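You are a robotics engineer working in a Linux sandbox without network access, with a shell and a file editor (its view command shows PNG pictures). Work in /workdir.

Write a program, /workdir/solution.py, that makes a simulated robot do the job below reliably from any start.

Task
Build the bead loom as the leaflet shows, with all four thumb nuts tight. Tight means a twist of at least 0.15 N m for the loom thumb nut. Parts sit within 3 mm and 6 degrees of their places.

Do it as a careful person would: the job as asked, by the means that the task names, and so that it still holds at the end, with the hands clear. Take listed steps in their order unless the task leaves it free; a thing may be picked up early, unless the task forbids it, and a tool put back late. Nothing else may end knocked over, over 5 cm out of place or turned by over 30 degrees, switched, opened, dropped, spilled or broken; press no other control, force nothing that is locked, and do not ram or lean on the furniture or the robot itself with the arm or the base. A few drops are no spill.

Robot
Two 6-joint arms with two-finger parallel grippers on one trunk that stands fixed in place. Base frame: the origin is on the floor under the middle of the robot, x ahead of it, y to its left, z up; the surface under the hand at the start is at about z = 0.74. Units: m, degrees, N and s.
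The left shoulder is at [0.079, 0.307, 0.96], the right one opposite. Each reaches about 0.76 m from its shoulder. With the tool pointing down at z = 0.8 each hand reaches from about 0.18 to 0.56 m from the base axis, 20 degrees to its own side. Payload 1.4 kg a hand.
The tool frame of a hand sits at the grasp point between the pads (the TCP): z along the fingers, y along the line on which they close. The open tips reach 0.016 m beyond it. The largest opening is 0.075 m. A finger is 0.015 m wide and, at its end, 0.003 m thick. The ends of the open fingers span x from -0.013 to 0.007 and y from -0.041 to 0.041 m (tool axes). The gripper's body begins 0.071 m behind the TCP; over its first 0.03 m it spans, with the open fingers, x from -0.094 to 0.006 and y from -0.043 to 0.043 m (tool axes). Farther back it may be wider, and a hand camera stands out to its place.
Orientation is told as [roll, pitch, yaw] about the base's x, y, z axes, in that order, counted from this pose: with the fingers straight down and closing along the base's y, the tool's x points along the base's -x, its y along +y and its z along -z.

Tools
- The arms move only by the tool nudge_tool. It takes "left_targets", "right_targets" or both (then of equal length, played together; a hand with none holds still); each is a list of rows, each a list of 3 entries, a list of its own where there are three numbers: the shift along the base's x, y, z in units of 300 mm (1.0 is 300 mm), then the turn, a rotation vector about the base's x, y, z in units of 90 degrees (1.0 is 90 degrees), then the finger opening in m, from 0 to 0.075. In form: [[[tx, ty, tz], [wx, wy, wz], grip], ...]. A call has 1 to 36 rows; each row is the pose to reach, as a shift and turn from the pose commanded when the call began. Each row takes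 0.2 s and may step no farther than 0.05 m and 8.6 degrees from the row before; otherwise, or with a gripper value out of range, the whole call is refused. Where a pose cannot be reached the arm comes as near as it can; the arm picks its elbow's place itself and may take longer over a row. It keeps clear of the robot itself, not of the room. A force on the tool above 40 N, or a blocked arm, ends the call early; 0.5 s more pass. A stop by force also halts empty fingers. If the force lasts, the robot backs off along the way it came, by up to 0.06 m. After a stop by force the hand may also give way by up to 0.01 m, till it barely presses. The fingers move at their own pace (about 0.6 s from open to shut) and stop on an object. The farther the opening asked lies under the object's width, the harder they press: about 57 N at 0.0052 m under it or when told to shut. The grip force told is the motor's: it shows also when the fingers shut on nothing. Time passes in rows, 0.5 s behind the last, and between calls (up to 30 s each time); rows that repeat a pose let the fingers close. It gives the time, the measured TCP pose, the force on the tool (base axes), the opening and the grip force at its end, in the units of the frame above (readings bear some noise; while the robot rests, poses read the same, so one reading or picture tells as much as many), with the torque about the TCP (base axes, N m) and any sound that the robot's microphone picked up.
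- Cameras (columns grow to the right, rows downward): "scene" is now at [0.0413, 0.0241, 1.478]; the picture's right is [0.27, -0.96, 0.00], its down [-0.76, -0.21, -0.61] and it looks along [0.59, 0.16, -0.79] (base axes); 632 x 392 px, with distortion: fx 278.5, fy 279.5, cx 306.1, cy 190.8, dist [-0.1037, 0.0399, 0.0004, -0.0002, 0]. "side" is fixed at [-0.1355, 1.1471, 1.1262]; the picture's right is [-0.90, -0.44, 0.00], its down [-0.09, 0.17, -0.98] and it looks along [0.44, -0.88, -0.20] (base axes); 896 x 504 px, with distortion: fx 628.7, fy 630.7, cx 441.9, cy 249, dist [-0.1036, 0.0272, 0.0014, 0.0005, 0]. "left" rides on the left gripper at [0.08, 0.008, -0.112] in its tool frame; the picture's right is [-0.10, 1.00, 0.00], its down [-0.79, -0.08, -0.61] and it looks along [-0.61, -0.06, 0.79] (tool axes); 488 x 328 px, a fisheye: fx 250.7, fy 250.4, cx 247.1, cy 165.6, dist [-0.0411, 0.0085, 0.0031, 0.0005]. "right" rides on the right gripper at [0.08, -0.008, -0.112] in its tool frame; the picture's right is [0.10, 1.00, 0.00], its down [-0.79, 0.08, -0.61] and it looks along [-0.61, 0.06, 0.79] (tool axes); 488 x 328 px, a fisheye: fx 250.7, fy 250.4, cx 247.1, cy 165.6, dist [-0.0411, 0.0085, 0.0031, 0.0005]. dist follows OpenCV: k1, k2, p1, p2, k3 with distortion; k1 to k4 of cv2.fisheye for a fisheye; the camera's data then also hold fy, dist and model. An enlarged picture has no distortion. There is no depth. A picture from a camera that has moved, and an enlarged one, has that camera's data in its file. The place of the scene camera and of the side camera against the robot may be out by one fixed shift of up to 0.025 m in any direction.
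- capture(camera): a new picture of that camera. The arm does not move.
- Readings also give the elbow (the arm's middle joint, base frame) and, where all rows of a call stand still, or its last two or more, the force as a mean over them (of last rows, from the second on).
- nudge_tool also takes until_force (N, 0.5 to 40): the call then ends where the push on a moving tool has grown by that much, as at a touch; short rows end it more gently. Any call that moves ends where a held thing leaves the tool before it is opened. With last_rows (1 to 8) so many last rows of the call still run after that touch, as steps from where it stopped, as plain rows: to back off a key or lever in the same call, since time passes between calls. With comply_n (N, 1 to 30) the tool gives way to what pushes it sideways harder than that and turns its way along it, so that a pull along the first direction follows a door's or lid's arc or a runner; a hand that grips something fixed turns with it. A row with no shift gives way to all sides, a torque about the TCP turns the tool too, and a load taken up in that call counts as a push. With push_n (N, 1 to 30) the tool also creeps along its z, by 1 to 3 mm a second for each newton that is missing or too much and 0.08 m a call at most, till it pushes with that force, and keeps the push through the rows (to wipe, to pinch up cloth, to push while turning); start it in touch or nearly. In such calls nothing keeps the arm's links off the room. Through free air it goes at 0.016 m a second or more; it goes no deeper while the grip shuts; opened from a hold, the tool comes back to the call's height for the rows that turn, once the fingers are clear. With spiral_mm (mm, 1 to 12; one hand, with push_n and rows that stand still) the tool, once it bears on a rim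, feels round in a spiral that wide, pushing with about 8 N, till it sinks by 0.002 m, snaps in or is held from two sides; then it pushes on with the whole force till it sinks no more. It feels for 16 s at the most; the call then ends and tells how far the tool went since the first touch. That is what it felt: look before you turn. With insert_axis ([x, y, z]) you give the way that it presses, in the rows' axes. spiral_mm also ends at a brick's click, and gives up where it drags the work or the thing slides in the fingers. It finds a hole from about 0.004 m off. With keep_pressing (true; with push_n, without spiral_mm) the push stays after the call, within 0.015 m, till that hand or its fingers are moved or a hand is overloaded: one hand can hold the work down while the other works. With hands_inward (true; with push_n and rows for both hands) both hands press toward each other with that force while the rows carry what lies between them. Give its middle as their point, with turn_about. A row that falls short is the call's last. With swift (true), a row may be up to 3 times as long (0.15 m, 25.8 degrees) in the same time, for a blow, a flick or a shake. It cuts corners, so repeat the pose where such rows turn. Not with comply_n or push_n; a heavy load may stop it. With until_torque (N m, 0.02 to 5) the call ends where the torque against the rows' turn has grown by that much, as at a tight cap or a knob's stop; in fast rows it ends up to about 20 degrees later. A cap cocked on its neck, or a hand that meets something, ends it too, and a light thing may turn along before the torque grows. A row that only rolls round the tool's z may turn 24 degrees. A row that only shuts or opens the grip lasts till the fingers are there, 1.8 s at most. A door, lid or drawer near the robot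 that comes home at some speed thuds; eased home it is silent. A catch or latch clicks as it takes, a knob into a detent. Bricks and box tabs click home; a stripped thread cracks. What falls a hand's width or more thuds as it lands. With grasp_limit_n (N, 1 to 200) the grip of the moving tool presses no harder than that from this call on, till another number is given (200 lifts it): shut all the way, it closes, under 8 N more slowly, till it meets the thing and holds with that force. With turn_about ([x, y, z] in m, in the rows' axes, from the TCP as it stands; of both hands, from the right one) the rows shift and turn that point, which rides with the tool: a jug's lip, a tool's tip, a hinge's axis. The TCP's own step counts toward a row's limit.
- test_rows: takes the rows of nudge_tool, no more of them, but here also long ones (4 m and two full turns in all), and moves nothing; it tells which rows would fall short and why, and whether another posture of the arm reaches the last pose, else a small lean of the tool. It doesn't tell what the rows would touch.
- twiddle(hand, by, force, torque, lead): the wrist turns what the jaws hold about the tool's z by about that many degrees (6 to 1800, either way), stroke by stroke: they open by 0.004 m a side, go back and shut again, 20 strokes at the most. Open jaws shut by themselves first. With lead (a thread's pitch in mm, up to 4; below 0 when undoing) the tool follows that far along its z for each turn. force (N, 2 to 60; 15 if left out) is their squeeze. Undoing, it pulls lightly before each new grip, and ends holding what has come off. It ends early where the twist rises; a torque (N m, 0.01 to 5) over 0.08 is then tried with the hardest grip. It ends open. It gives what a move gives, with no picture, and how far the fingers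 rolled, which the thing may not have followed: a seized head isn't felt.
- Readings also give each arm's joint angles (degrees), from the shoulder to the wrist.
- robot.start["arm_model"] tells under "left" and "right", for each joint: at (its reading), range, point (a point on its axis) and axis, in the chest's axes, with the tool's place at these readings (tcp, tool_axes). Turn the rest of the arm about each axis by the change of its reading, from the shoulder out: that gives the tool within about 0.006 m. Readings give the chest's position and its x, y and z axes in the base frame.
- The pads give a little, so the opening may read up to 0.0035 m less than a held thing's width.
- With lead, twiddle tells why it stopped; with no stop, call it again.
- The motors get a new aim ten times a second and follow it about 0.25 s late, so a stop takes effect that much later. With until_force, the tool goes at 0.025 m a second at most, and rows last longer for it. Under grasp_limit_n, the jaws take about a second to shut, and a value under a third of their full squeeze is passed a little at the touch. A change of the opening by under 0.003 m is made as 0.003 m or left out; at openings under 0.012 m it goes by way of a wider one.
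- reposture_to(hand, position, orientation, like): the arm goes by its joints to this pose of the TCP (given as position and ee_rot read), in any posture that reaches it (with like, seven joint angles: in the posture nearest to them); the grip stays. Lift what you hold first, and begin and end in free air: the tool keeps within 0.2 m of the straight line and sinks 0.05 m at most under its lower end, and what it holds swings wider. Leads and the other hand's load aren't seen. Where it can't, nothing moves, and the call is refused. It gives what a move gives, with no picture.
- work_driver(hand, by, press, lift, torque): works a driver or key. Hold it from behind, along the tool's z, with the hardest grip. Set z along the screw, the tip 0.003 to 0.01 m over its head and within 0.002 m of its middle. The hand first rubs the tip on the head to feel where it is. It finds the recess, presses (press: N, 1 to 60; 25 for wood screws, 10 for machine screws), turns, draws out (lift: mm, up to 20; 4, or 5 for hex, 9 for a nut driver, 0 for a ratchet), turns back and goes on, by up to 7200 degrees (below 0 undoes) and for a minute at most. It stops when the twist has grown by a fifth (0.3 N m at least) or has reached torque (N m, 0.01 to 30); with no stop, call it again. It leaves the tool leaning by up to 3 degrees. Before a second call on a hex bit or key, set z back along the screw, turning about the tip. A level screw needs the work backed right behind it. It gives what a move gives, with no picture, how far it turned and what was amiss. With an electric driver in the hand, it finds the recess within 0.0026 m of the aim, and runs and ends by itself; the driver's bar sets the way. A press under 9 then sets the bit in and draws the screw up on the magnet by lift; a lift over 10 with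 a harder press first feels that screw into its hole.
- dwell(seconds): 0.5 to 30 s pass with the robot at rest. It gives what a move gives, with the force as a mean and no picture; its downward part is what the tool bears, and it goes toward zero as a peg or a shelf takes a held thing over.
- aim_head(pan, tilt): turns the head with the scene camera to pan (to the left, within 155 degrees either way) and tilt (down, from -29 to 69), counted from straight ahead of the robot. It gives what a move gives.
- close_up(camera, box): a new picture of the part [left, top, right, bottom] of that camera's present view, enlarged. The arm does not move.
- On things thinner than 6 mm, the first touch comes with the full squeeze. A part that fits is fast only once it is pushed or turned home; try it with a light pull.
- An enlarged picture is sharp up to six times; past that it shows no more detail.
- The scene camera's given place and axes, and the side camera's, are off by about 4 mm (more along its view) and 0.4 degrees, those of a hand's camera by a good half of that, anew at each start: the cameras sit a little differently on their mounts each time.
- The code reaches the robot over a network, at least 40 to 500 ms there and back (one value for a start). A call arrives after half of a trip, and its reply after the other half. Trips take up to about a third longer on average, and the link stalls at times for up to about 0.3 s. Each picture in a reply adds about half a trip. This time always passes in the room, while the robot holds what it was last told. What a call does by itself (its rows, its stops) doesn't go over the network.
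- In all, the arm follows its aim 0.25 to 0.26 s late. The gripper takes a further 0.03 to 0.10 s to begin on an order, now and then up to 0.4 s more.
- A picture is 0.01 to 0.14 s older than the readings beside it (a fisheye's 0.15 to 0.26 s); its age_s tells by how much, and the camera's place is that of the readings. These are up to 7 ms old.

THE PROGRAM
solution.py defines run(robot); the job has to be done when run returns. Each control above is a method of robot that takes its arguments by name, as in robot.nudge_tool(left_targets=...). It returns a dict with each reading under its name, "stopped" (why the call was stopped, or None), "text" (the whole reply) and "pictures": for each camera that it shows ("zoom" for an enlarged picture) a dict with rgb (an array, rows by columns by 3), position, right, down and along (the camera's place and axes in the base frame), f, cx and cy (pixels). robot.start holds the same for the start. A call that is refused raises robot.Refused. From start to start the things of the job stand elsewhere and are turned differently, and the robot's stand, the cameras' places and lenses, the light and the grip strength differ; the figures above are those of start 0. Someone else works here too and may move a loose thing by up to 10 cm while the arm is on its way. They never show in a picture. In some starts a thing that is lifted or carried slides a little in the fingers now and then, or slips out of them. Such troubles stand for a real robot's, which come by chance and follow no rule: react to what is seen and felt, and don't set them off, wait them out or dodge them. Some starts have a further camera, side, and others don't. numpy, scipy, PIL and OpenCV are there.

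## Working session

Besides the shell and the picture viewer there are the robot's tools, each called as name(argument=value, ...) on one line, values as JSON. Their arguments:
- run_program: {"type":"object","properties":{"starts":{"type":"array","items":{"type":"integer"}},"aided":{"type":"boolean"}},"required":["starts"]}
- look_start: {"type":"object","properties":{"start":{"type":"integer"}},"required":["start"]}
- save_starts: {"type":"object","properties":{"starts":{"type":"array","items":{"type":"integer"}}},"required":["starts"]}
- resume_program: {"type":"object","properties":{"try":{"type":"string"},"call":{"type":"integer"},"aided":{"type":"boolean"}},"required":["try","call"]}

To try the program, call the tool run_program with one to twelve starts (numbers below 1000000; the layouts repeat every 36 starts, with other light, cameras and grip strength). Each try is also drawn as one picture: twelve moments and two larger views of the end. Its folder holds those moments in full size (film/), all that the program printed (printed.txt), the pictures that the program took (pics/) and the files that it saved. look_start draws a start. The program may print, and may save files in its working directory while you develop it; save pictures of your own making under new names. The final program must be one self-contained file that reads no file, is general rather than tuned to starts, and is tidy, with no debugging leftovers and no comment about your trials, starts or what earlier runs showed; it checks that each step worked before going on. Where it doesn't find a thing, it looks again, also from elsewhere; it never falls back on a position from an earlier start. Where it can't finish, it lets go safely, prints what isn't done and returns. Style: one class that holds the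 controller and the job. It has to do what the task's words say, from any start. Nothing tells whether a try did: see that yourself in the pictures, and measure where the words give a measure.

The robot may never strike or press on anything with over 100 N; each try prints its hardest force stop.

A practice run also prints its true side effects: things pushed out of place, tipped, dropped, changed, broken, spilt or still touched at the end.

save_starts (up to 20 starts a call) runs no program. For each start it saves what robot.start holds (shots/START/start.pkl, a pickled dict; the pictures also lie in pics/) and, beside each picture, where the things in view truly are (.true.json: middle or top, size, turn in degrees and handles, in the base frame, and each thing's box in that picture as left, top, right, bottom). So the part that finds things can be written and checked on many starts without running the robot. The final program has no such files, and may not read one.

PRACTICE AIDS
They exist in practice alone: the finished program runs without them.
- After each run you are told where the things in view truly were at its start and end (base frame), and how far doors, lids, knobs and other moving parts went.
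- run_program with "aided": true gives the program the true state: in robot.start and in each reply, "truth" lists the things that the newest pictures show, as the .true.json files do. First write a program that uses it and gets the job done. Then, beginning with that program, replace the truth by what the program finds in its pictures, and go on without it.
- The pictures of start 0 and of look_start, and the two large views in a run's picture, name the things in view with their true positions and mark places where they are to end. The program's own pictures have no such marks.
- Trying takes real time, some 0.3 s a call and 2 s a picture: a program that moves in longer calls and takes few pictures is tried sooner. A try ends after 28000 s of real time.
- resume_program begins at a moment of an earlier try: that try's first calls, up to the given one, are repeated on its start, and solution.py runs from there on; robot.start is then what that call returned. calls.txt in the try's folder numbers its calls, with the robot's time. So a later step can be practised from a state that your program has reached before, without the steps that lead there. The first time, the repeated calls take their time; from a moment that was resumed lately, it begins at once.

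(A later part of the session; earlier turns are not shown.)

View /workdir/tmp/a.png

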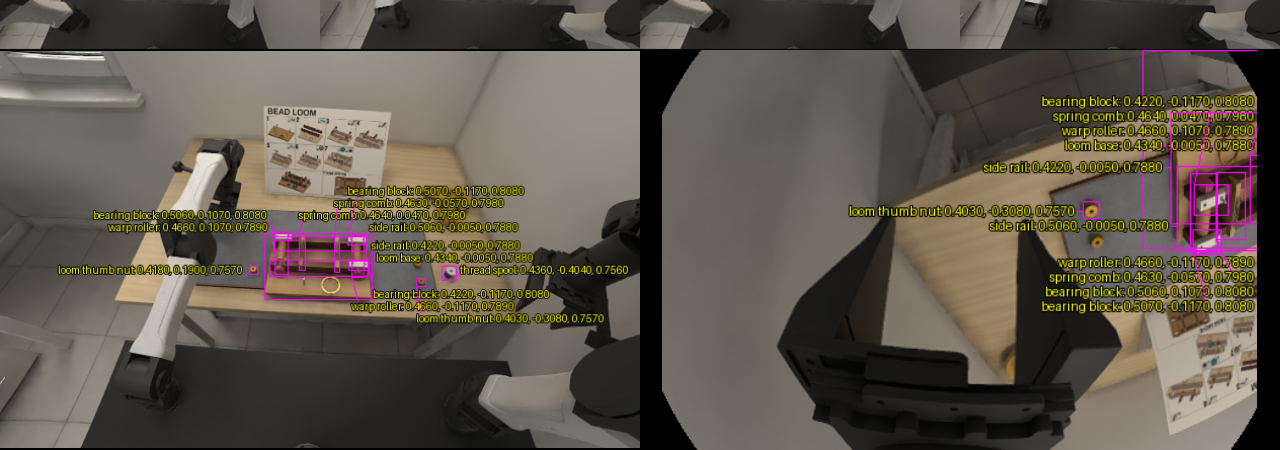

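```bash
cd /workdir; wc -l src/*.py dev/debug.py; cat tmp/ed1.py; sed -n 1,420p src/f_robot.py
```

```text
   179 src/a_geom.py
   201 src/b_parts.py
   177 src/c_match.py
   368 src/d_scene.py
   442 src/e_plan.py
   525 src/f_robot.py
   125 dev/debug.py
  2017 total
import re
def sub(f,a,b):
    s=open(f).read(); assert s.count(a)==1,(f,a,s.count(a)); open(f,'w').write(s.replace(a,b))
def between(f,a,b,new):
    s=open(f).read(); i=s.index(a); j=s.index(b,i); open(f,'w').write(s[:i]+new+s[j:])
F,E,B,D,A,C='src/f_robot.py','src/e_plan.py','src/b_parts.py','src/d_scene.py','src/a_geom.py','src/c_match.py'
# ----------------------------------------------------------------------------------- controller

WHOLE, WIDE, NEAR, FINGERS = [50, 0, 440, 200], [90, 0, 400, 190], [120, 0, 370, 200], [160, 90, 334, 250]
PATIENCE = 16  # setbacks before giving up
DIPS = 16  # tries at a place before the part is taken anew
THREAD = .005  # how far a nut has to be screwed down after it meets the thread


def attitude(position, yaw, tilt=0):
    return shifted(turn(Z, yaw) @ turn(Y, -tilt) @ DOWN, position)


class LoomBuilder:
    """Surveys the table, does the next step of the leaflet, and starts over until the loom is complete.

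    A step that goes wrong raises RuntimeError; the hands then let go and the step is planned afresh.
    """

    def __init__(self, robot):
        self.robot, self.reading = robot, robot.start
        self.scene, self.tiles, self.tight = None, None, set()
        self.arms = [Record(name=name, side=side, error=np.zeros(9), drift=np.eye(4), sightings=[], mishaps=[],
                            opening=.075, load=None) for name, side in (("left", 1), ("right", -1))]
        for arm in self.arms:
            arm.aim = self.joints(arm)
            arm.mount = arm.given_mount = inv(self.read_tool(arm)) @ camera_pose(self.reading["pictures"][arm.name])

    # ---- readings

    def call(self, control, **arguments):
        reply = getattr(self.robot, control)(**arguments)
        if "left_position" in reply:
            self.reading = reply
        return reply

    def read_tool(self, arm):
        rotation = Rotation.from_euler("xyz", self.reading[arm.name + "_ee_rot"], degrees=True).as_matrix()
        return pose(rotation, self.reading[arm.name + "_position"]) @ DOWN

    def joints(self, arm):
        return inverse(arm.side, self.read_tool(arm))

    def tool(self, arm):
        return tool_at(arm, self.joints(arm))

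    def width(self, arm):
        return self.reading[arm.name + "_grip_width"]

    # ---- moving

    def play(self, paths, **options):
        """Leads arms through rows of joint angles, aiming ahead by each joint's friction; tells of a stop."""
        aims = []
        for arm, rows in paths:
            at, aim = self.joints(arm), [arm.aim]
            for q in [*rows, rows[-1]]:
                aim.append(q + np.clip(aim[-1] - at + 3 * (q - at), -JOINT_FRICTION, JOINT_FRICTION))
                at = q
            aims.append((arm, np.array(aim)))
        for first in range(0, len(paths[0][1]) + 1, 36):
            targets = {}
            for arm, aim in aims:
                poses = forward(arm.side, aim[first:first + 37])
                steps = [step_to(poses[0], T) for T in poses[1:]]
                targets[arm.name + "_targets"] = [[(step[:3] / .3).tolist(), (step[3:] / DEG / 90).tolist(), arm.opening]
                                                  for step in steps]
            stopped = self.call("nudge_tool", **targets, **options)["stopped"]
            for arm, aim in aims:
                arm.aim = self.joints(arm) if stopped else aim[first:first + 37][-1]
                self.check_load(arm)
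            if stopped and not any(name.startswith("until") for name in options):
                raise RuntimeError(f"a move was stopped: {stopped}")
            if stopped:
                return True
        return False

    def follow(self, arm, rows, **options):
        """Plays rows, and unless they are stopped, learns from where the arm comes to rest."""
        stopped = self.play([(arm, rows)], **options)
        if not stopped:
            q = self.joints(arm)
            arm.aim = q + np.clip(arm.aim + .6 * (q - rows[-1]) - q, -JOINT_FRICTION - .7, JOINT_FRICTION + .7)
        return stopped

    def rows_to(self, arm, goal, shift):
        return spaced(arm.side, [self.joints(arm), *joints_for(arm, straight(self.tool(arm), goal, shift))])

    def line(self, arm, goal):
        self.follow(arm, self.rows_to(arm, goal, .025))

    def settle(self, arm, goal, tolerance=.9, tries=4):
        """Goes to goal, and corrects until the tool is within tolerance (mm; twice as much in height) of it."""
        for _ in range(tries):
            if norm(step_to(self.tool(arm), goal) / spread((tolerance, tolerance, 2 * tolerance), tolerance)) < 1:
                break
            self.line(arm, goal)

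    def feel(self, arm, goal, force=8):
        """Goes straight toward goal until something is in the way; gives the distance that is left."""
        way = goal[:3, 3] - self.tool(arm)[:3, 3]
        left, way = norm(way), unit(way)
        for _ in range(5):
            self.follow(arm, self.rows_to(arm, goal, .005), until_force=force)
            before, left = left, (goal[:3, 3] - self.tool(arm)[:3, 3]) @ way
            if left < .004 or before - left < .001:
                break
            goal = shifted(self.tool(arm), left * way)
        return left

    def travel(self, arm, goal):
        """Goes to goal by a way over the top of things."""
        points = hand_points(max(arm.opening, self.width(arm)))
        if arm.load is not None:
            edges = KINDS[arm.load.part.kind].shape.edges
            points = np.vstack([points, apply(arm.load.T, edges[::len(edges) // 150 + 1, :3])])
        stops = [self.joints(arm), joints_for(arm, goal)]
        if self.scene is not None:
            stops = route(arm, obstacles(self.scene, arm.load and arm.load.part), stops[0], goal, points)
        arm.drift = np.eye(4)
        self.follow(arm, spaced(arm.side, [*stops[:-1], joints_for(arm, goal)]))

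    def park(self, arm):
        """Takes the arm out of the head camera's view."""
        goal = attitude([.19, .5, 1], 45) if arm.side > 0 else attitude([.22, -.42, 1], -30)
        if norm(step_to(self.tool(arm), goal)[:3]) > .04:
            self.travel(arm, goal)

    def grip(self, arms, opening, **options):
        for arm in arms:
            arm.opening = float(np.clip(opening, 0, .075))
        self.call("nudge_tool", **{arm.name + "_targets": [[[0, 0, 0], [0, 0, 0], arm.opening]] for arm in arms}, **options)

    def back_away(self, arm, rise=.02):
        start, above, clear = way_out(self.tool(arm), rise)
        poses = np.vstack([straight(start, above, .012), straight(above, clear, .025)])
        self.follow(arm, spaced(arm.side, [self.joints(arm), *joints_for(arm, poses)]))

    def check_load(self, arm):
        if arm.load is not None and self.width(arm) < arm.load.width - .005:
            part, arm.load = arm.load.part, None
            self.scene.parts = [other for other in self.scene.parts if other is not part]
            raise RuntimeError(f"the {part.kind} left the fingers")

    # ---- looking

    def zoom(self, camera, window):
        return self.call("close_up", camera=camera, box=window)["pictures"]["zoom"]

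    def look(self, arm, window):
        picture = self.zoom(arm.name, window)
        q = inverse(arm.side, camera_pose(picture) @ inv(arm.given_mount))
        view = make_view(picture["rgb"], picture["f"], (picture["cx"], picture["cy"]), tool_at(arm, q) @ arm.mount)
        view.q, view.hand = q, hand_solids(self.width(arm))
        return view

    def screens(self, arm, view):
        """The solids of the hand and of what it holds."""
        held = [] if arm.load is None else [placed(KINDS[arm.load.part.kind].shape, arm.load.T)]
        return placed(join(view.hand, *held), tool_at(arm, view.q)).solids

    def take_bearings(self, arm, view, s, doubt=(4, 1.5), reach=20, tilts=(0,)):
        """Corrects the tool's pose by where a shape of known place shows; tells whether it showed."""
        tool, screens = tool_at(arm, view.q), self.screens(arm, view)
        pivot = pose(position=tool[:3, 3])
        s, deviation = placed(s, inv(pivot)), spread(*doubt)
        trials = [pivot @ turn(X, a) @ turn(Y, b) @ turn(Z, c) for a in tilts for b in tilts for c in tilts]
        starts = [pivot] + [T for _, T in slide(view, s, trials, reach, screens)[:3]]
        found = max((fit([view], s, pivot, deviation, screens, T) for T in starts), key=lambda result: result.gain)
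        if found.score < .22:
            return False
        tool = pivot @ inv(found.T) @ tool
        arm.sightings.append(sighting(view.q, tool, found.information - np.diag(deviation ** -2.)))
        calibrate(arm)
        arm.drift = tool @ inv(calibrated(arm.side, view.q, arm.error))
        view.T = tool @ arm.mount
        return True

    def find_near(self, arm, view, part):
        """The part's pose in a hand camera's view, if it is within some millimetres of the expected one."""
        k, others = KINDS[part.kind], solids_of(self.scene, part) + self.screens(arm, view)
        starts = [part.T, slide(view, k.shape, [part.T], 24, others)[0][1]]
        found = max((fit([view], k.shape, part.T, spread((3, 3, 1.2), (2.5, 2.5, 4)), others, T) for T in starts),
                    key=lambda result: result.gain)
        if found.score > .3 and norm(point(found.T, k.middle) - point(part.T, k.middle)) < .009:
            return found.T
        yaw = np.arctan2(part.T[1, 0], part.T[0, 0]) / DEG
        found = identify(view, self.scene, k, point(part.T, k.middle), yaw, others, 30)
        if found.score > .38:
            part.T, part.score, part.merit = found.T, 0, 1
        else:
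            part.misses += 1
        raise RuntimeError(f"the {part.kind} does not lie as it was seen")

    def study_load(self, arm, s):
        """Looks how the part lies in the fingers, and how the tool stands to the shape."""
        load, view = arm.load, self.look(arm, NEAR)
        k = KINDS[load.part.kind]
        own = Record(**{**vars(view), "T": arm.mount})
        for _ in range(3):
            held, deviation = placed(k.shape, load.taken), spread((2, .5, 1.2), (.7, 2, .7))
            matches = slide(own, held, turn(Y, np.arange(-24, 25, 3)), 50, view.hand.solids)
            found = max((fit([own], held, np.eye(4), deviation, view.hand.solids, T)
                         for T in [np.eye(4)] + [T for _, T in matches[:2]]), key=lambda result: result.gain)
            if found.score < .22:
                raise RuntimeError(f"the {load.part.kind} does not lie in the fingers as expected")
            load.T = found.T @ load.taken
            if norm(step_to(np.eye(4), found.T) / deviation) < 1.6:
                break
            load.taken = load.T
        if not self.take_bearings(arm, view, s):
            raise RuntimeError("the hand camera does not show what is expected")

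    def find_mount(self, arm):
        """Finds where the hand's camera sits against the fingers."""
        self.grip([arm], .04)
        view = self.look(arm, FINGERS)
        grey = np.log(view.rgb.astype(np.float32) + 20).mean(2)
        grey = np.clip(grey - np.percentile(grey, 15), .25, .8).astype(np.float32)
        view.T, view.tone = arm.given_mount, cv2.GaussianBlur(np.dstack([grey, 0 * grey, 0 * grey]), (0, 0), .8)
        fingers = finger_edges(self.width(arm))
        found = fit([view], fingers, np.eye(4), spread(3, .3), start=slide(view, fingers, [np.eye(4)], 30)[0][1])
        if found.score > .2:
            arm.mount = inv(found.T) @ arm.given_mount

    def calibrate_arm(self, arm):
        """Looks at the table from postures as unlike as those of the job."""
        y = self.scene.base[1, 3]
        for x, out, z, yaw, tilt in ((.46, .08, .93, -25, 15), (.46, .14, .9, -85, 0), (.43, .2, .9, 55, 0),
                                     (.54, .12, .89, -15, 38), (.42, 0, .89, -20, 5)):
            self.travel(arm, attitude([x, y + arm.side * out, z], arm.side * yaw, tilt))
            rough = len(arm.sightings) < 2
            self.take_bearings(arm, self.look(arm, WIDE), scene_shape(self.scene), (20, 4) if rough else (8, 2.5), 40,
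                               (-4, 0, 4) if rough else (0,))
        self.park(arm)
        if len(arm.sightings) < 3:
            raise RuntimeError(f"the {arm.name} hand's camera does not show the table as expected")

    def find_table(self):
        """Aims the head, finds the board, and takes the first pictures around it."""
        for pan, tilt in ((3, 56), (0, 50), (8, 60)):
            self.call("aim_head", pan=pan, tilt=tilt)
            picture = self.call("capture", camera="scene")["pictures"]["scene"]
            middle = np.array([.5, .02])
            for _ in range(2):
                self.tiles = tiles_around(picture, middle)
                pictures = [self.zoom("scene", tile) for tile in self.tiles]
                board = find_board(overhead_view(pictures, camera_pose(picture), middle)).T[:2, 3]
                if np.abs(board - middle).max() < .03:
                    self.scene = first_scene(pictures, middle)
                    break
                middle = np.clip(board, (.4, -.15), (.65, .2))
            if self.scene is not None:
                return pictures
        raise RuntimeError("the board and the base do not show")

    def search(self, name):
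        """Looks with the hand cameras for a part that the head camera does not see."""
        scene = self.scene
        for x, out, yaw, lean in ((.57, .14, -80, 25), (.44, .14, -80, 0), (.55, .3, 80, 20), (.3, .2, -60, 0), (.36, .34, 60, 0)):
            for arm in self.arms:
                goal = shifted(turn(Y, -lean) @ attitude([0, 0, 0], arm.side * yaw), [x, arm.side * out, .93])
                self.travel(arm, goal)
                view = self.look(arm, WHOLE)
                self.take_bearings(arm, view, scene_shape(scene))
                self.park(arm)
                picture = dict(rgb=view.rgb, f=view.f, cx=view.centre[0], cy=view.centre[1])
                view = overhead_view([picture], view.T, scene.middle)
                find_parts(view, scene, colour_masks(view, scene.board), name)
                if any(part.kind == name and part.place is None for part in scene.parts):
                    return

    def survey(self):
        """Brings the scene up to date from the head camera; at first, also calibrates the arms."""
        for arm in self.arms:
            self.park(arm)
        pictures = self.find_table() if self.scene is None else [self.zoom("scene", tile) for tile in self.tiles]
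        scene = self.scene
        view = overhead_view(pictures, scene.head, scene.middle)
        clarity = follow_loom(view, scene)
        if clarity <= .25:
            raise RuntimeError("the loom does not show")
        scene.parts = [part for part in scene.parts if still_there(view, scene, part, clarity)]
        self.tight &= {part.place for part in scene.parts if part.kind == "nut"}
        add_new_parts(view, scene)
        for arm in self.arms:
            if len(arm.sightings) < 3:
                self.find_mount(arm)
                self.calibrate_arm(arm)

    # ---- handling parts

    def pick(self, part, move):
        arm, k = move.arm, KINDS[part.kind]
        grasp, width, rise = k.grasps.tools[move.grasp], k.grasps.widths[move.grasp], rise_for(self.scene, k, part.T)
        arm.opening = float(move.opening)
        self.travel(arm, way_out(move.start @ grasp, rise)[2])
        view = self.look(arm, NEAR)
        if not self.take_bearings(arm, view, scene_shape(self.scene)):
            raise RuntimeError("the hand camera does not show what is expected")
        start = self.find_near(arm, view, part) @ inv(part.T) @ move.start
        way = way_out(start @ grasp, rise)
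        arm.mishaps.append(way[0])
        self.settle(arm, way[1], 1.2)
        if self.feel(arm, way[0]) > .004:
            raise RuntimeError(f"the fingers met something on their way to the {part.kind}")
        self.settle(arm, way[0], 1.8)
        slip = step_to(np.eye(4), inv(self.tool(arm)) @ way[0]) * [1, 0, 1, 0, 1, 0]
        self.grip([arm], 0, grasp_limit_n=30 if k is KINDS["dish"] else 200)
        if not -.0045 < self.width(arm) - width < .002:
            raise RuntimeError(f"the fingers did not close on the {part.kind} as expected")
        held = moved(np.eye(4), slip) @ inv(grasp)
        arm.load = Record(part=part, T=held, taken=held, width=self.width(arm), home=way)
        self.line(arm, way[1])

    def release(self, arm, room):
        arm.load = None
        self.grip([arm], self.width(arm) + .001 + 2 * room)
        self.back_away(arm)

    def set_down(self, arm, goal):
        """Puts the load down on a free spot."""
        part, world = arm.load.part, scene_shape(self.scene, arm.load.part)
        self.travel(arm, shifted(goal, .025 * Z) @ inv(arm.load.T))
        self.study_load(arm, world)
        self.line(arm, shifted(goal, .012 * Z) @ inv(arm.load.T))
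        if self.feel(arm, shifted(goal, -.0015 * Z) @ inv(arm.load.T), 6) > .008:
            raise RuntimeError(f"the {part.kind} met something on its way down")
        part.T = goal
        self.release(arm, .007)

    def seat(self, arm, goal, place, room):
        """Lowers the load into its place on the loom, and lets go once it is seen to sit.

        It dips the load lightly, at spots ever farther around the one that the camera gives, until it sinks.
        """
        part, loom, up = arm.load.part, loom_shape(self.scene), self.scene.base[:3, 2]
        k = KINDS[part.kind]
        spare = THREAD * (k is KINDS["nut"])
        goal, entry = shifted(goal, up * spare), k.entry - spare

        def over(height, aside=0):
            return shifted(goal, up * height + aside) @ inv(arm.load.T)

        def height():
            return (point(self.tool(arm) @ arm.load.T, k.middle) - point(goal, k.middle)) @ up

        def straight_to(level):
            return shifted(self.tool(arm), up * (level - height()))

        self.travel(arm, over(entry + .018))
        self.study_load(arm, loom)
        for i in range(DIPS):
            if not np.isfinite(strain(joints_for(arm, over(0)) * .97 + JOINT_LIMITS.mean(1) * .03)):
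                break
            if i % 4 == 0:
                self.line(arm, over(entry + .005))
                self.study_load(arm, loom)
            self.settle(arm, over(entry + .003, point(turn(Z, 137.5 * i), X * 1.5 * MM * np.cbrt(i))), tries=2 if i else 4)
            self.play([(arm, self.rows_to(arm, straight_to(entry - .005), .004))])
            if height() < entry - .0022:
                self.feel(arm, straight_to(-.003))
                self.study_load(arm, loom)
                if sits(k, self.tool(arm) @ arm.load.T, goal):
                    part.T, part.place = goal, place
                    return self.release(arm, room)
            self.line(arm, straight_to(entry + .004))
        raise RuntimeError(f"the {part.kind} does not go into its place")

    def carry(self, part, move):
        if not np.isfinite(move.cost):
            raise RuntimeError(f"there is no way to take the {part.kind}")
        self.pick(part, move)
        if move.place is None:
            self.set_down(move.arm, move.goal)
        else:
            self.seat(move.arm, move.goal, move.place, .6 * KINDS[part.kind].grasps.rooms[move.grasp])
        move.arm.mishaps.pop()

    def let_go(self):
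        """After a setback: puts any load back where it was taken from, opens the fingers and backs away."""
        for arm in self.arms:
            if arm.load is not None:
                home = arm.load.home
                rise = rise_for(self.scene, KINDS[arm.load.part.kind], self.tool(arm) @ arm.load.T)
                self.line(arm, shifted(self.tool(arm), (rise + .01) * Z))
                self.travel(arm, home[1])
                self.feel(arm, home[0], 6)
            if self.tool(arm)[2, 3] < .87:
                self.release(arm, .006) if arm.opening == 0 else self.back_away(arm)

    # ---- the job

    def bring_base(self):
        """Clears the way, then carries the base by two studs to where both arms reach all its places."""
        scene, shift = self.scene, plan_base(self.scene)
        if shift.in_way:
            moves = [(part, plan_aside(self.arms, scene, part, shift)) for part in shift.in_way]
            return self.carry(*min(moves, key=lambda option: option[1].cost))
        handles = plan_handles(self.arms, scene, shift.goal)
        if any(handle is None for handle in handles):
            raise RuntimeError("there is no way to take the base")
        for arm, handle in zip(self.arms, handles):
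            way, arm.opening = way_out(handle, .03), STUD_OPENING
            self.travel(arm, way[2])
            if not self.take_bearings(arm, self.look(arm, NEAR), loom_shape(scene)):
                raise RuntimeError("the base is not where it was")
            self.line(arm, way[1])
            if self.feel(arm, way[0]) > .004:
                raise RuntimeError("the fingers met something on their way to a stud")
        self.grip(self.arms, 0, grasp_limit_n=200)
        if min(self.width(arm) for arm in self.arms) < .002:
            raise RuntimeError("the fingers missed a stud")
        start, end = (lifted_base(T, np.mean(handles, axis=0)[:3, 3], scene.base) for T in (scene.base, shift.goal))
        way = [straight(scene.base, start, .005), straight(start, end, .012), straight(end, shift.goal, .004)]
        shifts = np.vstack(way) @ inv(scene.base)
        stopped = self.play([(arm, joints_for(arm, shifts @ self.tool(arm))) for arm in self.arms], until_force=25)
        move_loom(scene, shifted(shift.goal, (self.tool(self.arms[0]) - shifts[-1] @ handles[0])[:3, 3] * [1, 1, 0]))
        self.grip(self.arms, self.width(self.arms[0]) + .02)
        for arm in self.arms:
            self.back_away(arm, .03)
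```

```bash
cd /workdir; sed -n 420,530p src/f_robot.py; cat dev/debug.py
```

```text
            self.back_away(arm, .03)
        if stopped:
            raise RuntimeError("the base met something")

    def add_part(self, name, free):
        """Makes the best next move with a loose part of this kind; the far places are filled first."""
        scene, k = self.scene, KINDS[name]
        if not any(part.kind == name and part.place is None for part in scene.parts):
            self.search(name)
        parts = [part for part in scene.parts if part.kind == name and part.place is None]
        if not parts:
            raise RuntimeError(f"no loose {name} shows")
        out = {place: (scene.base @ k.places[place])[0, 3] for place in free}
        places = [place for place in free if out[place] > max(out.values()) - .04]
        for detours in (0, 3):
            moves = [(part, plan_move(self.arms, scene, part, places, loom_zone(scene.base), detours)) for part in parts]
            part, move = min(moves, key=lambda option: option[1].cost + 4 * (option[0].merit < CERTAIN))
            if move.cost < 5.5:
                break
        self.carry(part, move)

    def tighten(self, nut):
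        """Screws a nut down stroke by stroke, until it resists the twist that counts as tight, with a reserve."""
        arm, tools = plan_strokes(self.arms, self.scene, nut)
        if len(tools) < 6:
            raise RuntimeError("there is no room to turn a nut")
        loom, above = loom_shape(self.scene, nut), shifted(tools, .018 * Z)
        marks, corrections = [len(tools) - 1, len(tools) // 2, 0], []
        arm.opening = NUT_OPENING
        self.travel(arm, shifted(above[-1], .012 * Z))
        for before, i in zip(marks[:1] + marks, marks):
            self.follow(arm, spaced(arm.side, [self.joints(arm), *joints_for(arm, above[i:before + 1][::-1][::-3][::-1])]))
            if not self.take_bearings(arm, self.look(arm, NEAR), loom):
                raise RuntimeError("the loom is not where it was")
            corrections.append(joints_for(arm, tools[i]))
        rows = joints_for(arm, tools)
        corrections = np.array(corrections) - rows[marks]
        rows += np.array([np.interp(np.arange(len(tools)), marks[::-1], column[::-1]) for column in corrections.T]).T
        if self.feel(arm, tools[0]) > .003:
            raise RuntimeError("the fingers met something on their way to a nut")
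        firm = False
        for _ in range(4 + int(3200 / 5 / len(rows))):
            self.grip([arm], 0, grasp_limit_n=200 if firm else 45)
            if not .016 < self.width(arm) < .023:
                raise RuntimeError("the fingers did not close on a nut as expected")
            if firm:
                stopped = self.play([(arm, spaced(arm.side, rows[:13], degrees=3))], until_torque=.25)
            else:
                stopped = self.play([(arm, rows[np.r_[1:len(rows) - 1:3, -1]])], until_torque=.15, swift=True)
            self.grip([arm], NUT_OPENING)
            if firm and stopped:
                break
            firm, reached = stopped, np.abs(rows - self.joints(arm)).sum(1).argmin()
            self.follow(arm, rows[np.r_[reached:0:-3, 0]], swift=True)
        self.back_away(arm)
        view = self.look(arm, NEAR)
        seat = self.scene.base @ KINDS["nut"].places[nut.place]
        if self.take_bearings(arm, view, loom):
            trials = [fit([view], KINDS["nut"].shape, T, spread((.5, .5, 3), .5), self.screens(arm, view))
                      for T in (seat, shifted(seat, THREAD * Z))]
            nut.T = max(trials, key=lambda result: result.gain).T
        if not (firm and stopped and nut.T[2, 3] - seat[2, 3] < .002):
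            raise RuntimeError("a nut is not tight yet")
        self.tight.add(nut.place)

    def undone(self):
        """The kinds that are not complete, in the leaflet's order, each with its free places."""
        parts = [] if self.scene is None else self.scene.parts
        kinds = []
        for name, k in KINDS.items():
            seated = [part for part in parts if part.kind == name and part.place is not None]
            free = [place for place in range(len(k.places)) if all(part.place != place for part in seated)]
            if free or name == "nut" and len(self.tight) < len(seated):
                kinds.append((name, free))
        return kinds

    def advance(self):
        name, free = self.undone()[0]
        loose = [part for part in self.scene.parts if part.kind == "nut" and part.place not in {None, *self.tight}]
        if farthest_reach(self.scene.base) > .533 or self.scene.base[0, 3] < .41:
            self.bring_base()
        elif name == "nut" and loose:
            self.tighten(loose[0])
        else:
            self.add_part(name, free)

    def build(self):
        setbacks = 0
        for _ in range(70):
            try:
                self.let_go()
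                self.survey()
                if not self.undone() or setbacks >= PATIENCE:
                    break
                self.advance()
            except (RuntimeError, self.robot.Refused) as trouble:
                setbacks += 1
                print("Setback:", trouble)
                if setbacks > PATIENCE + 1:
                    break
        left = ", ".join(name + "s" * (len(KINDS[name].places) > 1) for name, _ in self.undone())
        print(f"Not done: {left}." if left else "The loom is built and its four nuts are tight.")


def run(robot):
    LoomBuilder(robot).build()


# ============================================================ DEV ONLY
import sys, pickle, time, os, traceback, json
from PIL import Image
np.set_printoptions(precision=1, suppress=True, linewidth=200)
_cfg = json.load(open('/workdir/dev/cfg.json'))
_fits = []
_fit = fit
def fit(views, s, expected, deviation, others=(), start=None, scatter=4.):
    r = _fit(views, s, expected, deviation, others, start, scatter)
    if hasattr(views[0], 'q'):
        _fits.append((Record(**vars(views[0])), s, expected, others, r))
    return r
def _draw(view, items, im=None, col=(0, 255, 0)):
    im = view.rgb.copy() if im is None else im
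    for s, T, others in items:
        for u in visible_edges(view, s, T, others).pixels:
            cv2.circle(im, tuple(int(v) for v in np.rint(u * 8)), 5, col, -1, cv2.LINE_AA, 3)
    return im
def _d(A, B): return step_to(A, B) / spread(1, 1)
_sits = sits
def sits(k, T, goal):
    r = _sits(k, T, goal)
    with open('log.txt', 'a') as f: print('[0]   sits', r, (point(T, k.middle) - point(goal, k.middle)) * 1000, _d(closest_same(k, goal, T), T)[3:], file=f)
    return r
class Done(BaseException): pass
class Debug(LoomBuilder):
    n = 0; steps = 0; last = None
    def log(self, *a):
        with open('log.txt', 'a') as f: print(f'[{self.n}]', *a, file=f)
    def call(self, control, **kw):
        before = self.reading
        r = super().call(control, **kw); self.n += 1
        if control == 'nudge_tool':
            for a in self.arms:
                rows = kw.get(a.name + '_targets')
                if rows:
                    with open('motion.txt', 'a') as f: print(self.n, a.side, int(bool(r['stopped']) or 'push_n' in kw), int(a.load is not None), len(rows), *np.round(np.r_[rows[-1][0], rows[-1][1]], 6).tolist(), *r[a.name + '_position'], *r[a.name + '_ee_rot'], *r[a.name + '_wrist_force'], file=f)
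        if r.get('truth'): self.truth = r['truth']
        if r.get('stopped'): self.log('  stop', {k: v for k, v in kw.items() if 'targets' not in k}, r['stopped'][:60])
        if 'spiral_mm' in kw: self.log('  spiral', [l for l in r['text'].split('\n') if not l.startswith(('left_', 'right_', 'chest', 'head', 't:'))])
        return r
    def shot(self, tag, first):
        if not _fits: return ''
        groups = {}
        for f in _fits: groups.setdefault(id(f[1]), []).append(f)
        out = []; im = self.last[1] if self.last and self.last[0] == self.n else None
        for fs in groups.values():
            v, s, e, o, r = max(fs, key=lambda f: f[4].gain)
            im = _draw(v, [(s, r.T, o)], im, (0, 255, 0) if tag == 'world' else (255, 0, 0))
            out.append(f's{r.score:.2f} n{r.count:.0f} {_d(e, r.T)}')
        self.last = (self.n, im); Image.fromarray(im).save(f'v{self.n:04d}.jpg', quality=90); _fits.clear()
        self.log('  ' + tag, *out)
    def take_bearings(self, arm, view, *a, **k):
        self.shot('held', 0); ok = super().take_bearings(arm, view, *a, **k); self.shot('world', 0); return ok
    def find_near(self, *a):
        try: return super().find_near(*a)
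        finally: self.shot('near', 0)
    def study_load(self, arm, s):
        try: super().study_load(arm, s)
        finally: self.shot('held', 0)
    def find_mount(self, arm):
        super().find_mount(arm); self.shot('mount', 0)
    def calibrate_arm(self, arm):
        super().calibrate_arm(arm); self.log('error', arm.name, arm.error)
    def settle(self, arm, goal, *a, **k):
        n = self.n; super().settle(arm, goal, *a, **k); self.log('  settle', self.n - n, _d(goal, self.tool(arm)))
    def feel(self, arm, goal, *a):
        left = super().feel(arm, goal, *a)
        self.log('  feel', f'{left*1000:.1f}', _d(goal, self.tool(arm)), self.reading[arm.name + '_wrist_force']); return left
    def grip(self, arms, opening, **k):
        super().grip(arms, opening, **k)
        if opening == 0: self.log('  shut', [self.width(a) for a in arms])
    def play(self, paths, **k):
        r = super().play(paths, **k)
        f = sys._getframe(1)
        if f.f_code.co_name == 'seat':
            L = f.f_locals; a = paths[0][0]; d = (L['height']() - L['entry']) * 1000
            self.log('  dip', L['i'], 'in' if d < -2.2 else 'ON', f'{d:.1f}', ((point(self.tool(a) @ a.load.T, L['k'].middle) - point(L['goal'], L['k'].middle)) * 1000)[:2], self.reading[a.name + '_wrist_force'])
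        if 'until_torque' in k:
            a = paths[0][0]; self.log('  stroke', k['until_torque'], int(np.abs(paths[0][1] - self.joints(a)).sum(1).argmin()), '/', len(paths[0][1]), self.reading[a.name + '_moment'], self.reading[a.name + '_wrist_force'])
        return r
    def carry(self, part, move):
        if np.isfinite(move.cost):
            k = KINDS[part.kind]; T = move.start @ k.grasps.tools[move.grasp]; G = move.goal @ k.grasps.tools[move.grasp]
            self.log('CARRY', part.kind, part.T[:3, 3] * 1000, '->', move.place if move.place is not None else move.goal[:3, 3] * 1000, move.arm.name,
                     f'cost {move.cost:.1f} tilt {angle(T[:3,2],-Z):.0f} grasp', k.grasps.tools[move.grasp][:3, 3] * 1000, 'q', joints_for(move.arm, T).round(), joints_for(move.arm, G).round())
        super().carry(part, move)
    def bring_base(self):
        self.log('BASE', self.scene.base[:3, 3] * 1000); super().bring_base()
    def tighten(self, nut):
        self.log('TIGHTEN', nut.place); super().tighten(nut)
    def zoom(self, camera, window):
        p = super().zoom(camera, window)
        if camera == 'scene': self.pics = (getattr(self, 'pics', []) + [p])[-6:]
        return p
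    def survey(self):
        if self.steps and getattr(self, 'resumed', False): self.resumed = False; return
        old = list(self.scene.parts) if self.scene else []
        super().survey(); S = self.scene; v = overhead_view(self.pics, S.head, S.middle)
        Image.fromarray(_draw(v, [(BASE, S.base, solids_of(S)[len(BOARD.solids) + len(BASE.solids):])] + [(KINDS[p.kind].shape, p.T, solids_of(S, p)) for p in S.parts])).save(f's{self.n:04d}.jpg', quality=88)
        self.log('SURVEY t', round(self.reading['t']), len(S.parts), 'base', S.base[:3, 3] * 1000, (Rotation.from_matrix(S.base[:3, :3]).as_euler('xyz', degrees=True)),
                 'gone', [(p.kind, p.place) for p in old if not any(p is q for q in S.parts)],
                 'new', [f'{p.kind}{p.T[:3,3]*1000}m{p.merit:.2f}' for p in S.parts if old and not any(p is q for q in old)])
        self.steps += 1
        pickle.dump({k: v for k, v in vars(self).items() if k not in ('robot', 'reading', 'pics', 'last')}, open(f'state{self.n}.pkl', 'wb'))
        if self.steps > _cfg.get('steps', 99) or self.undone() and self.undone()[0][0] == _cfg.get('until') or self.troubles >= _cfg.get('troubles', 99): raise Done()
    troubles = 0
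    def advance(self):
        try: super().advance()
        except Exception as e:
            self.troubles += 1
            self.log('SETBACK', repr(e)[:200])
            if not isinstance(e, RuntimeError): self.log(traceback.format_exc())
            raise
def run(robot):
    if robot.start.get('pictures') and robot.start['t'] == 0: d = Debug(robot)
    else:
        d = Debug.__new__(Debug); vars(d).update(pickle.load(open(_cfg['state'], 'rb')))
        d.robot, d.reading, d.resumed, d.steps, d.troubles = robot, robot.start, True, 1, 0
        if 'left_position' not in d.reading: d.reading = robot.dwell(seconds=.5); d.n += 1
    try: d.build()
    except Done: pass
    import resource; d.log('END', resource.getrusage(0).ru_maxrss // 1024, 'MB', round(time.process_time()), 's cpu')
```

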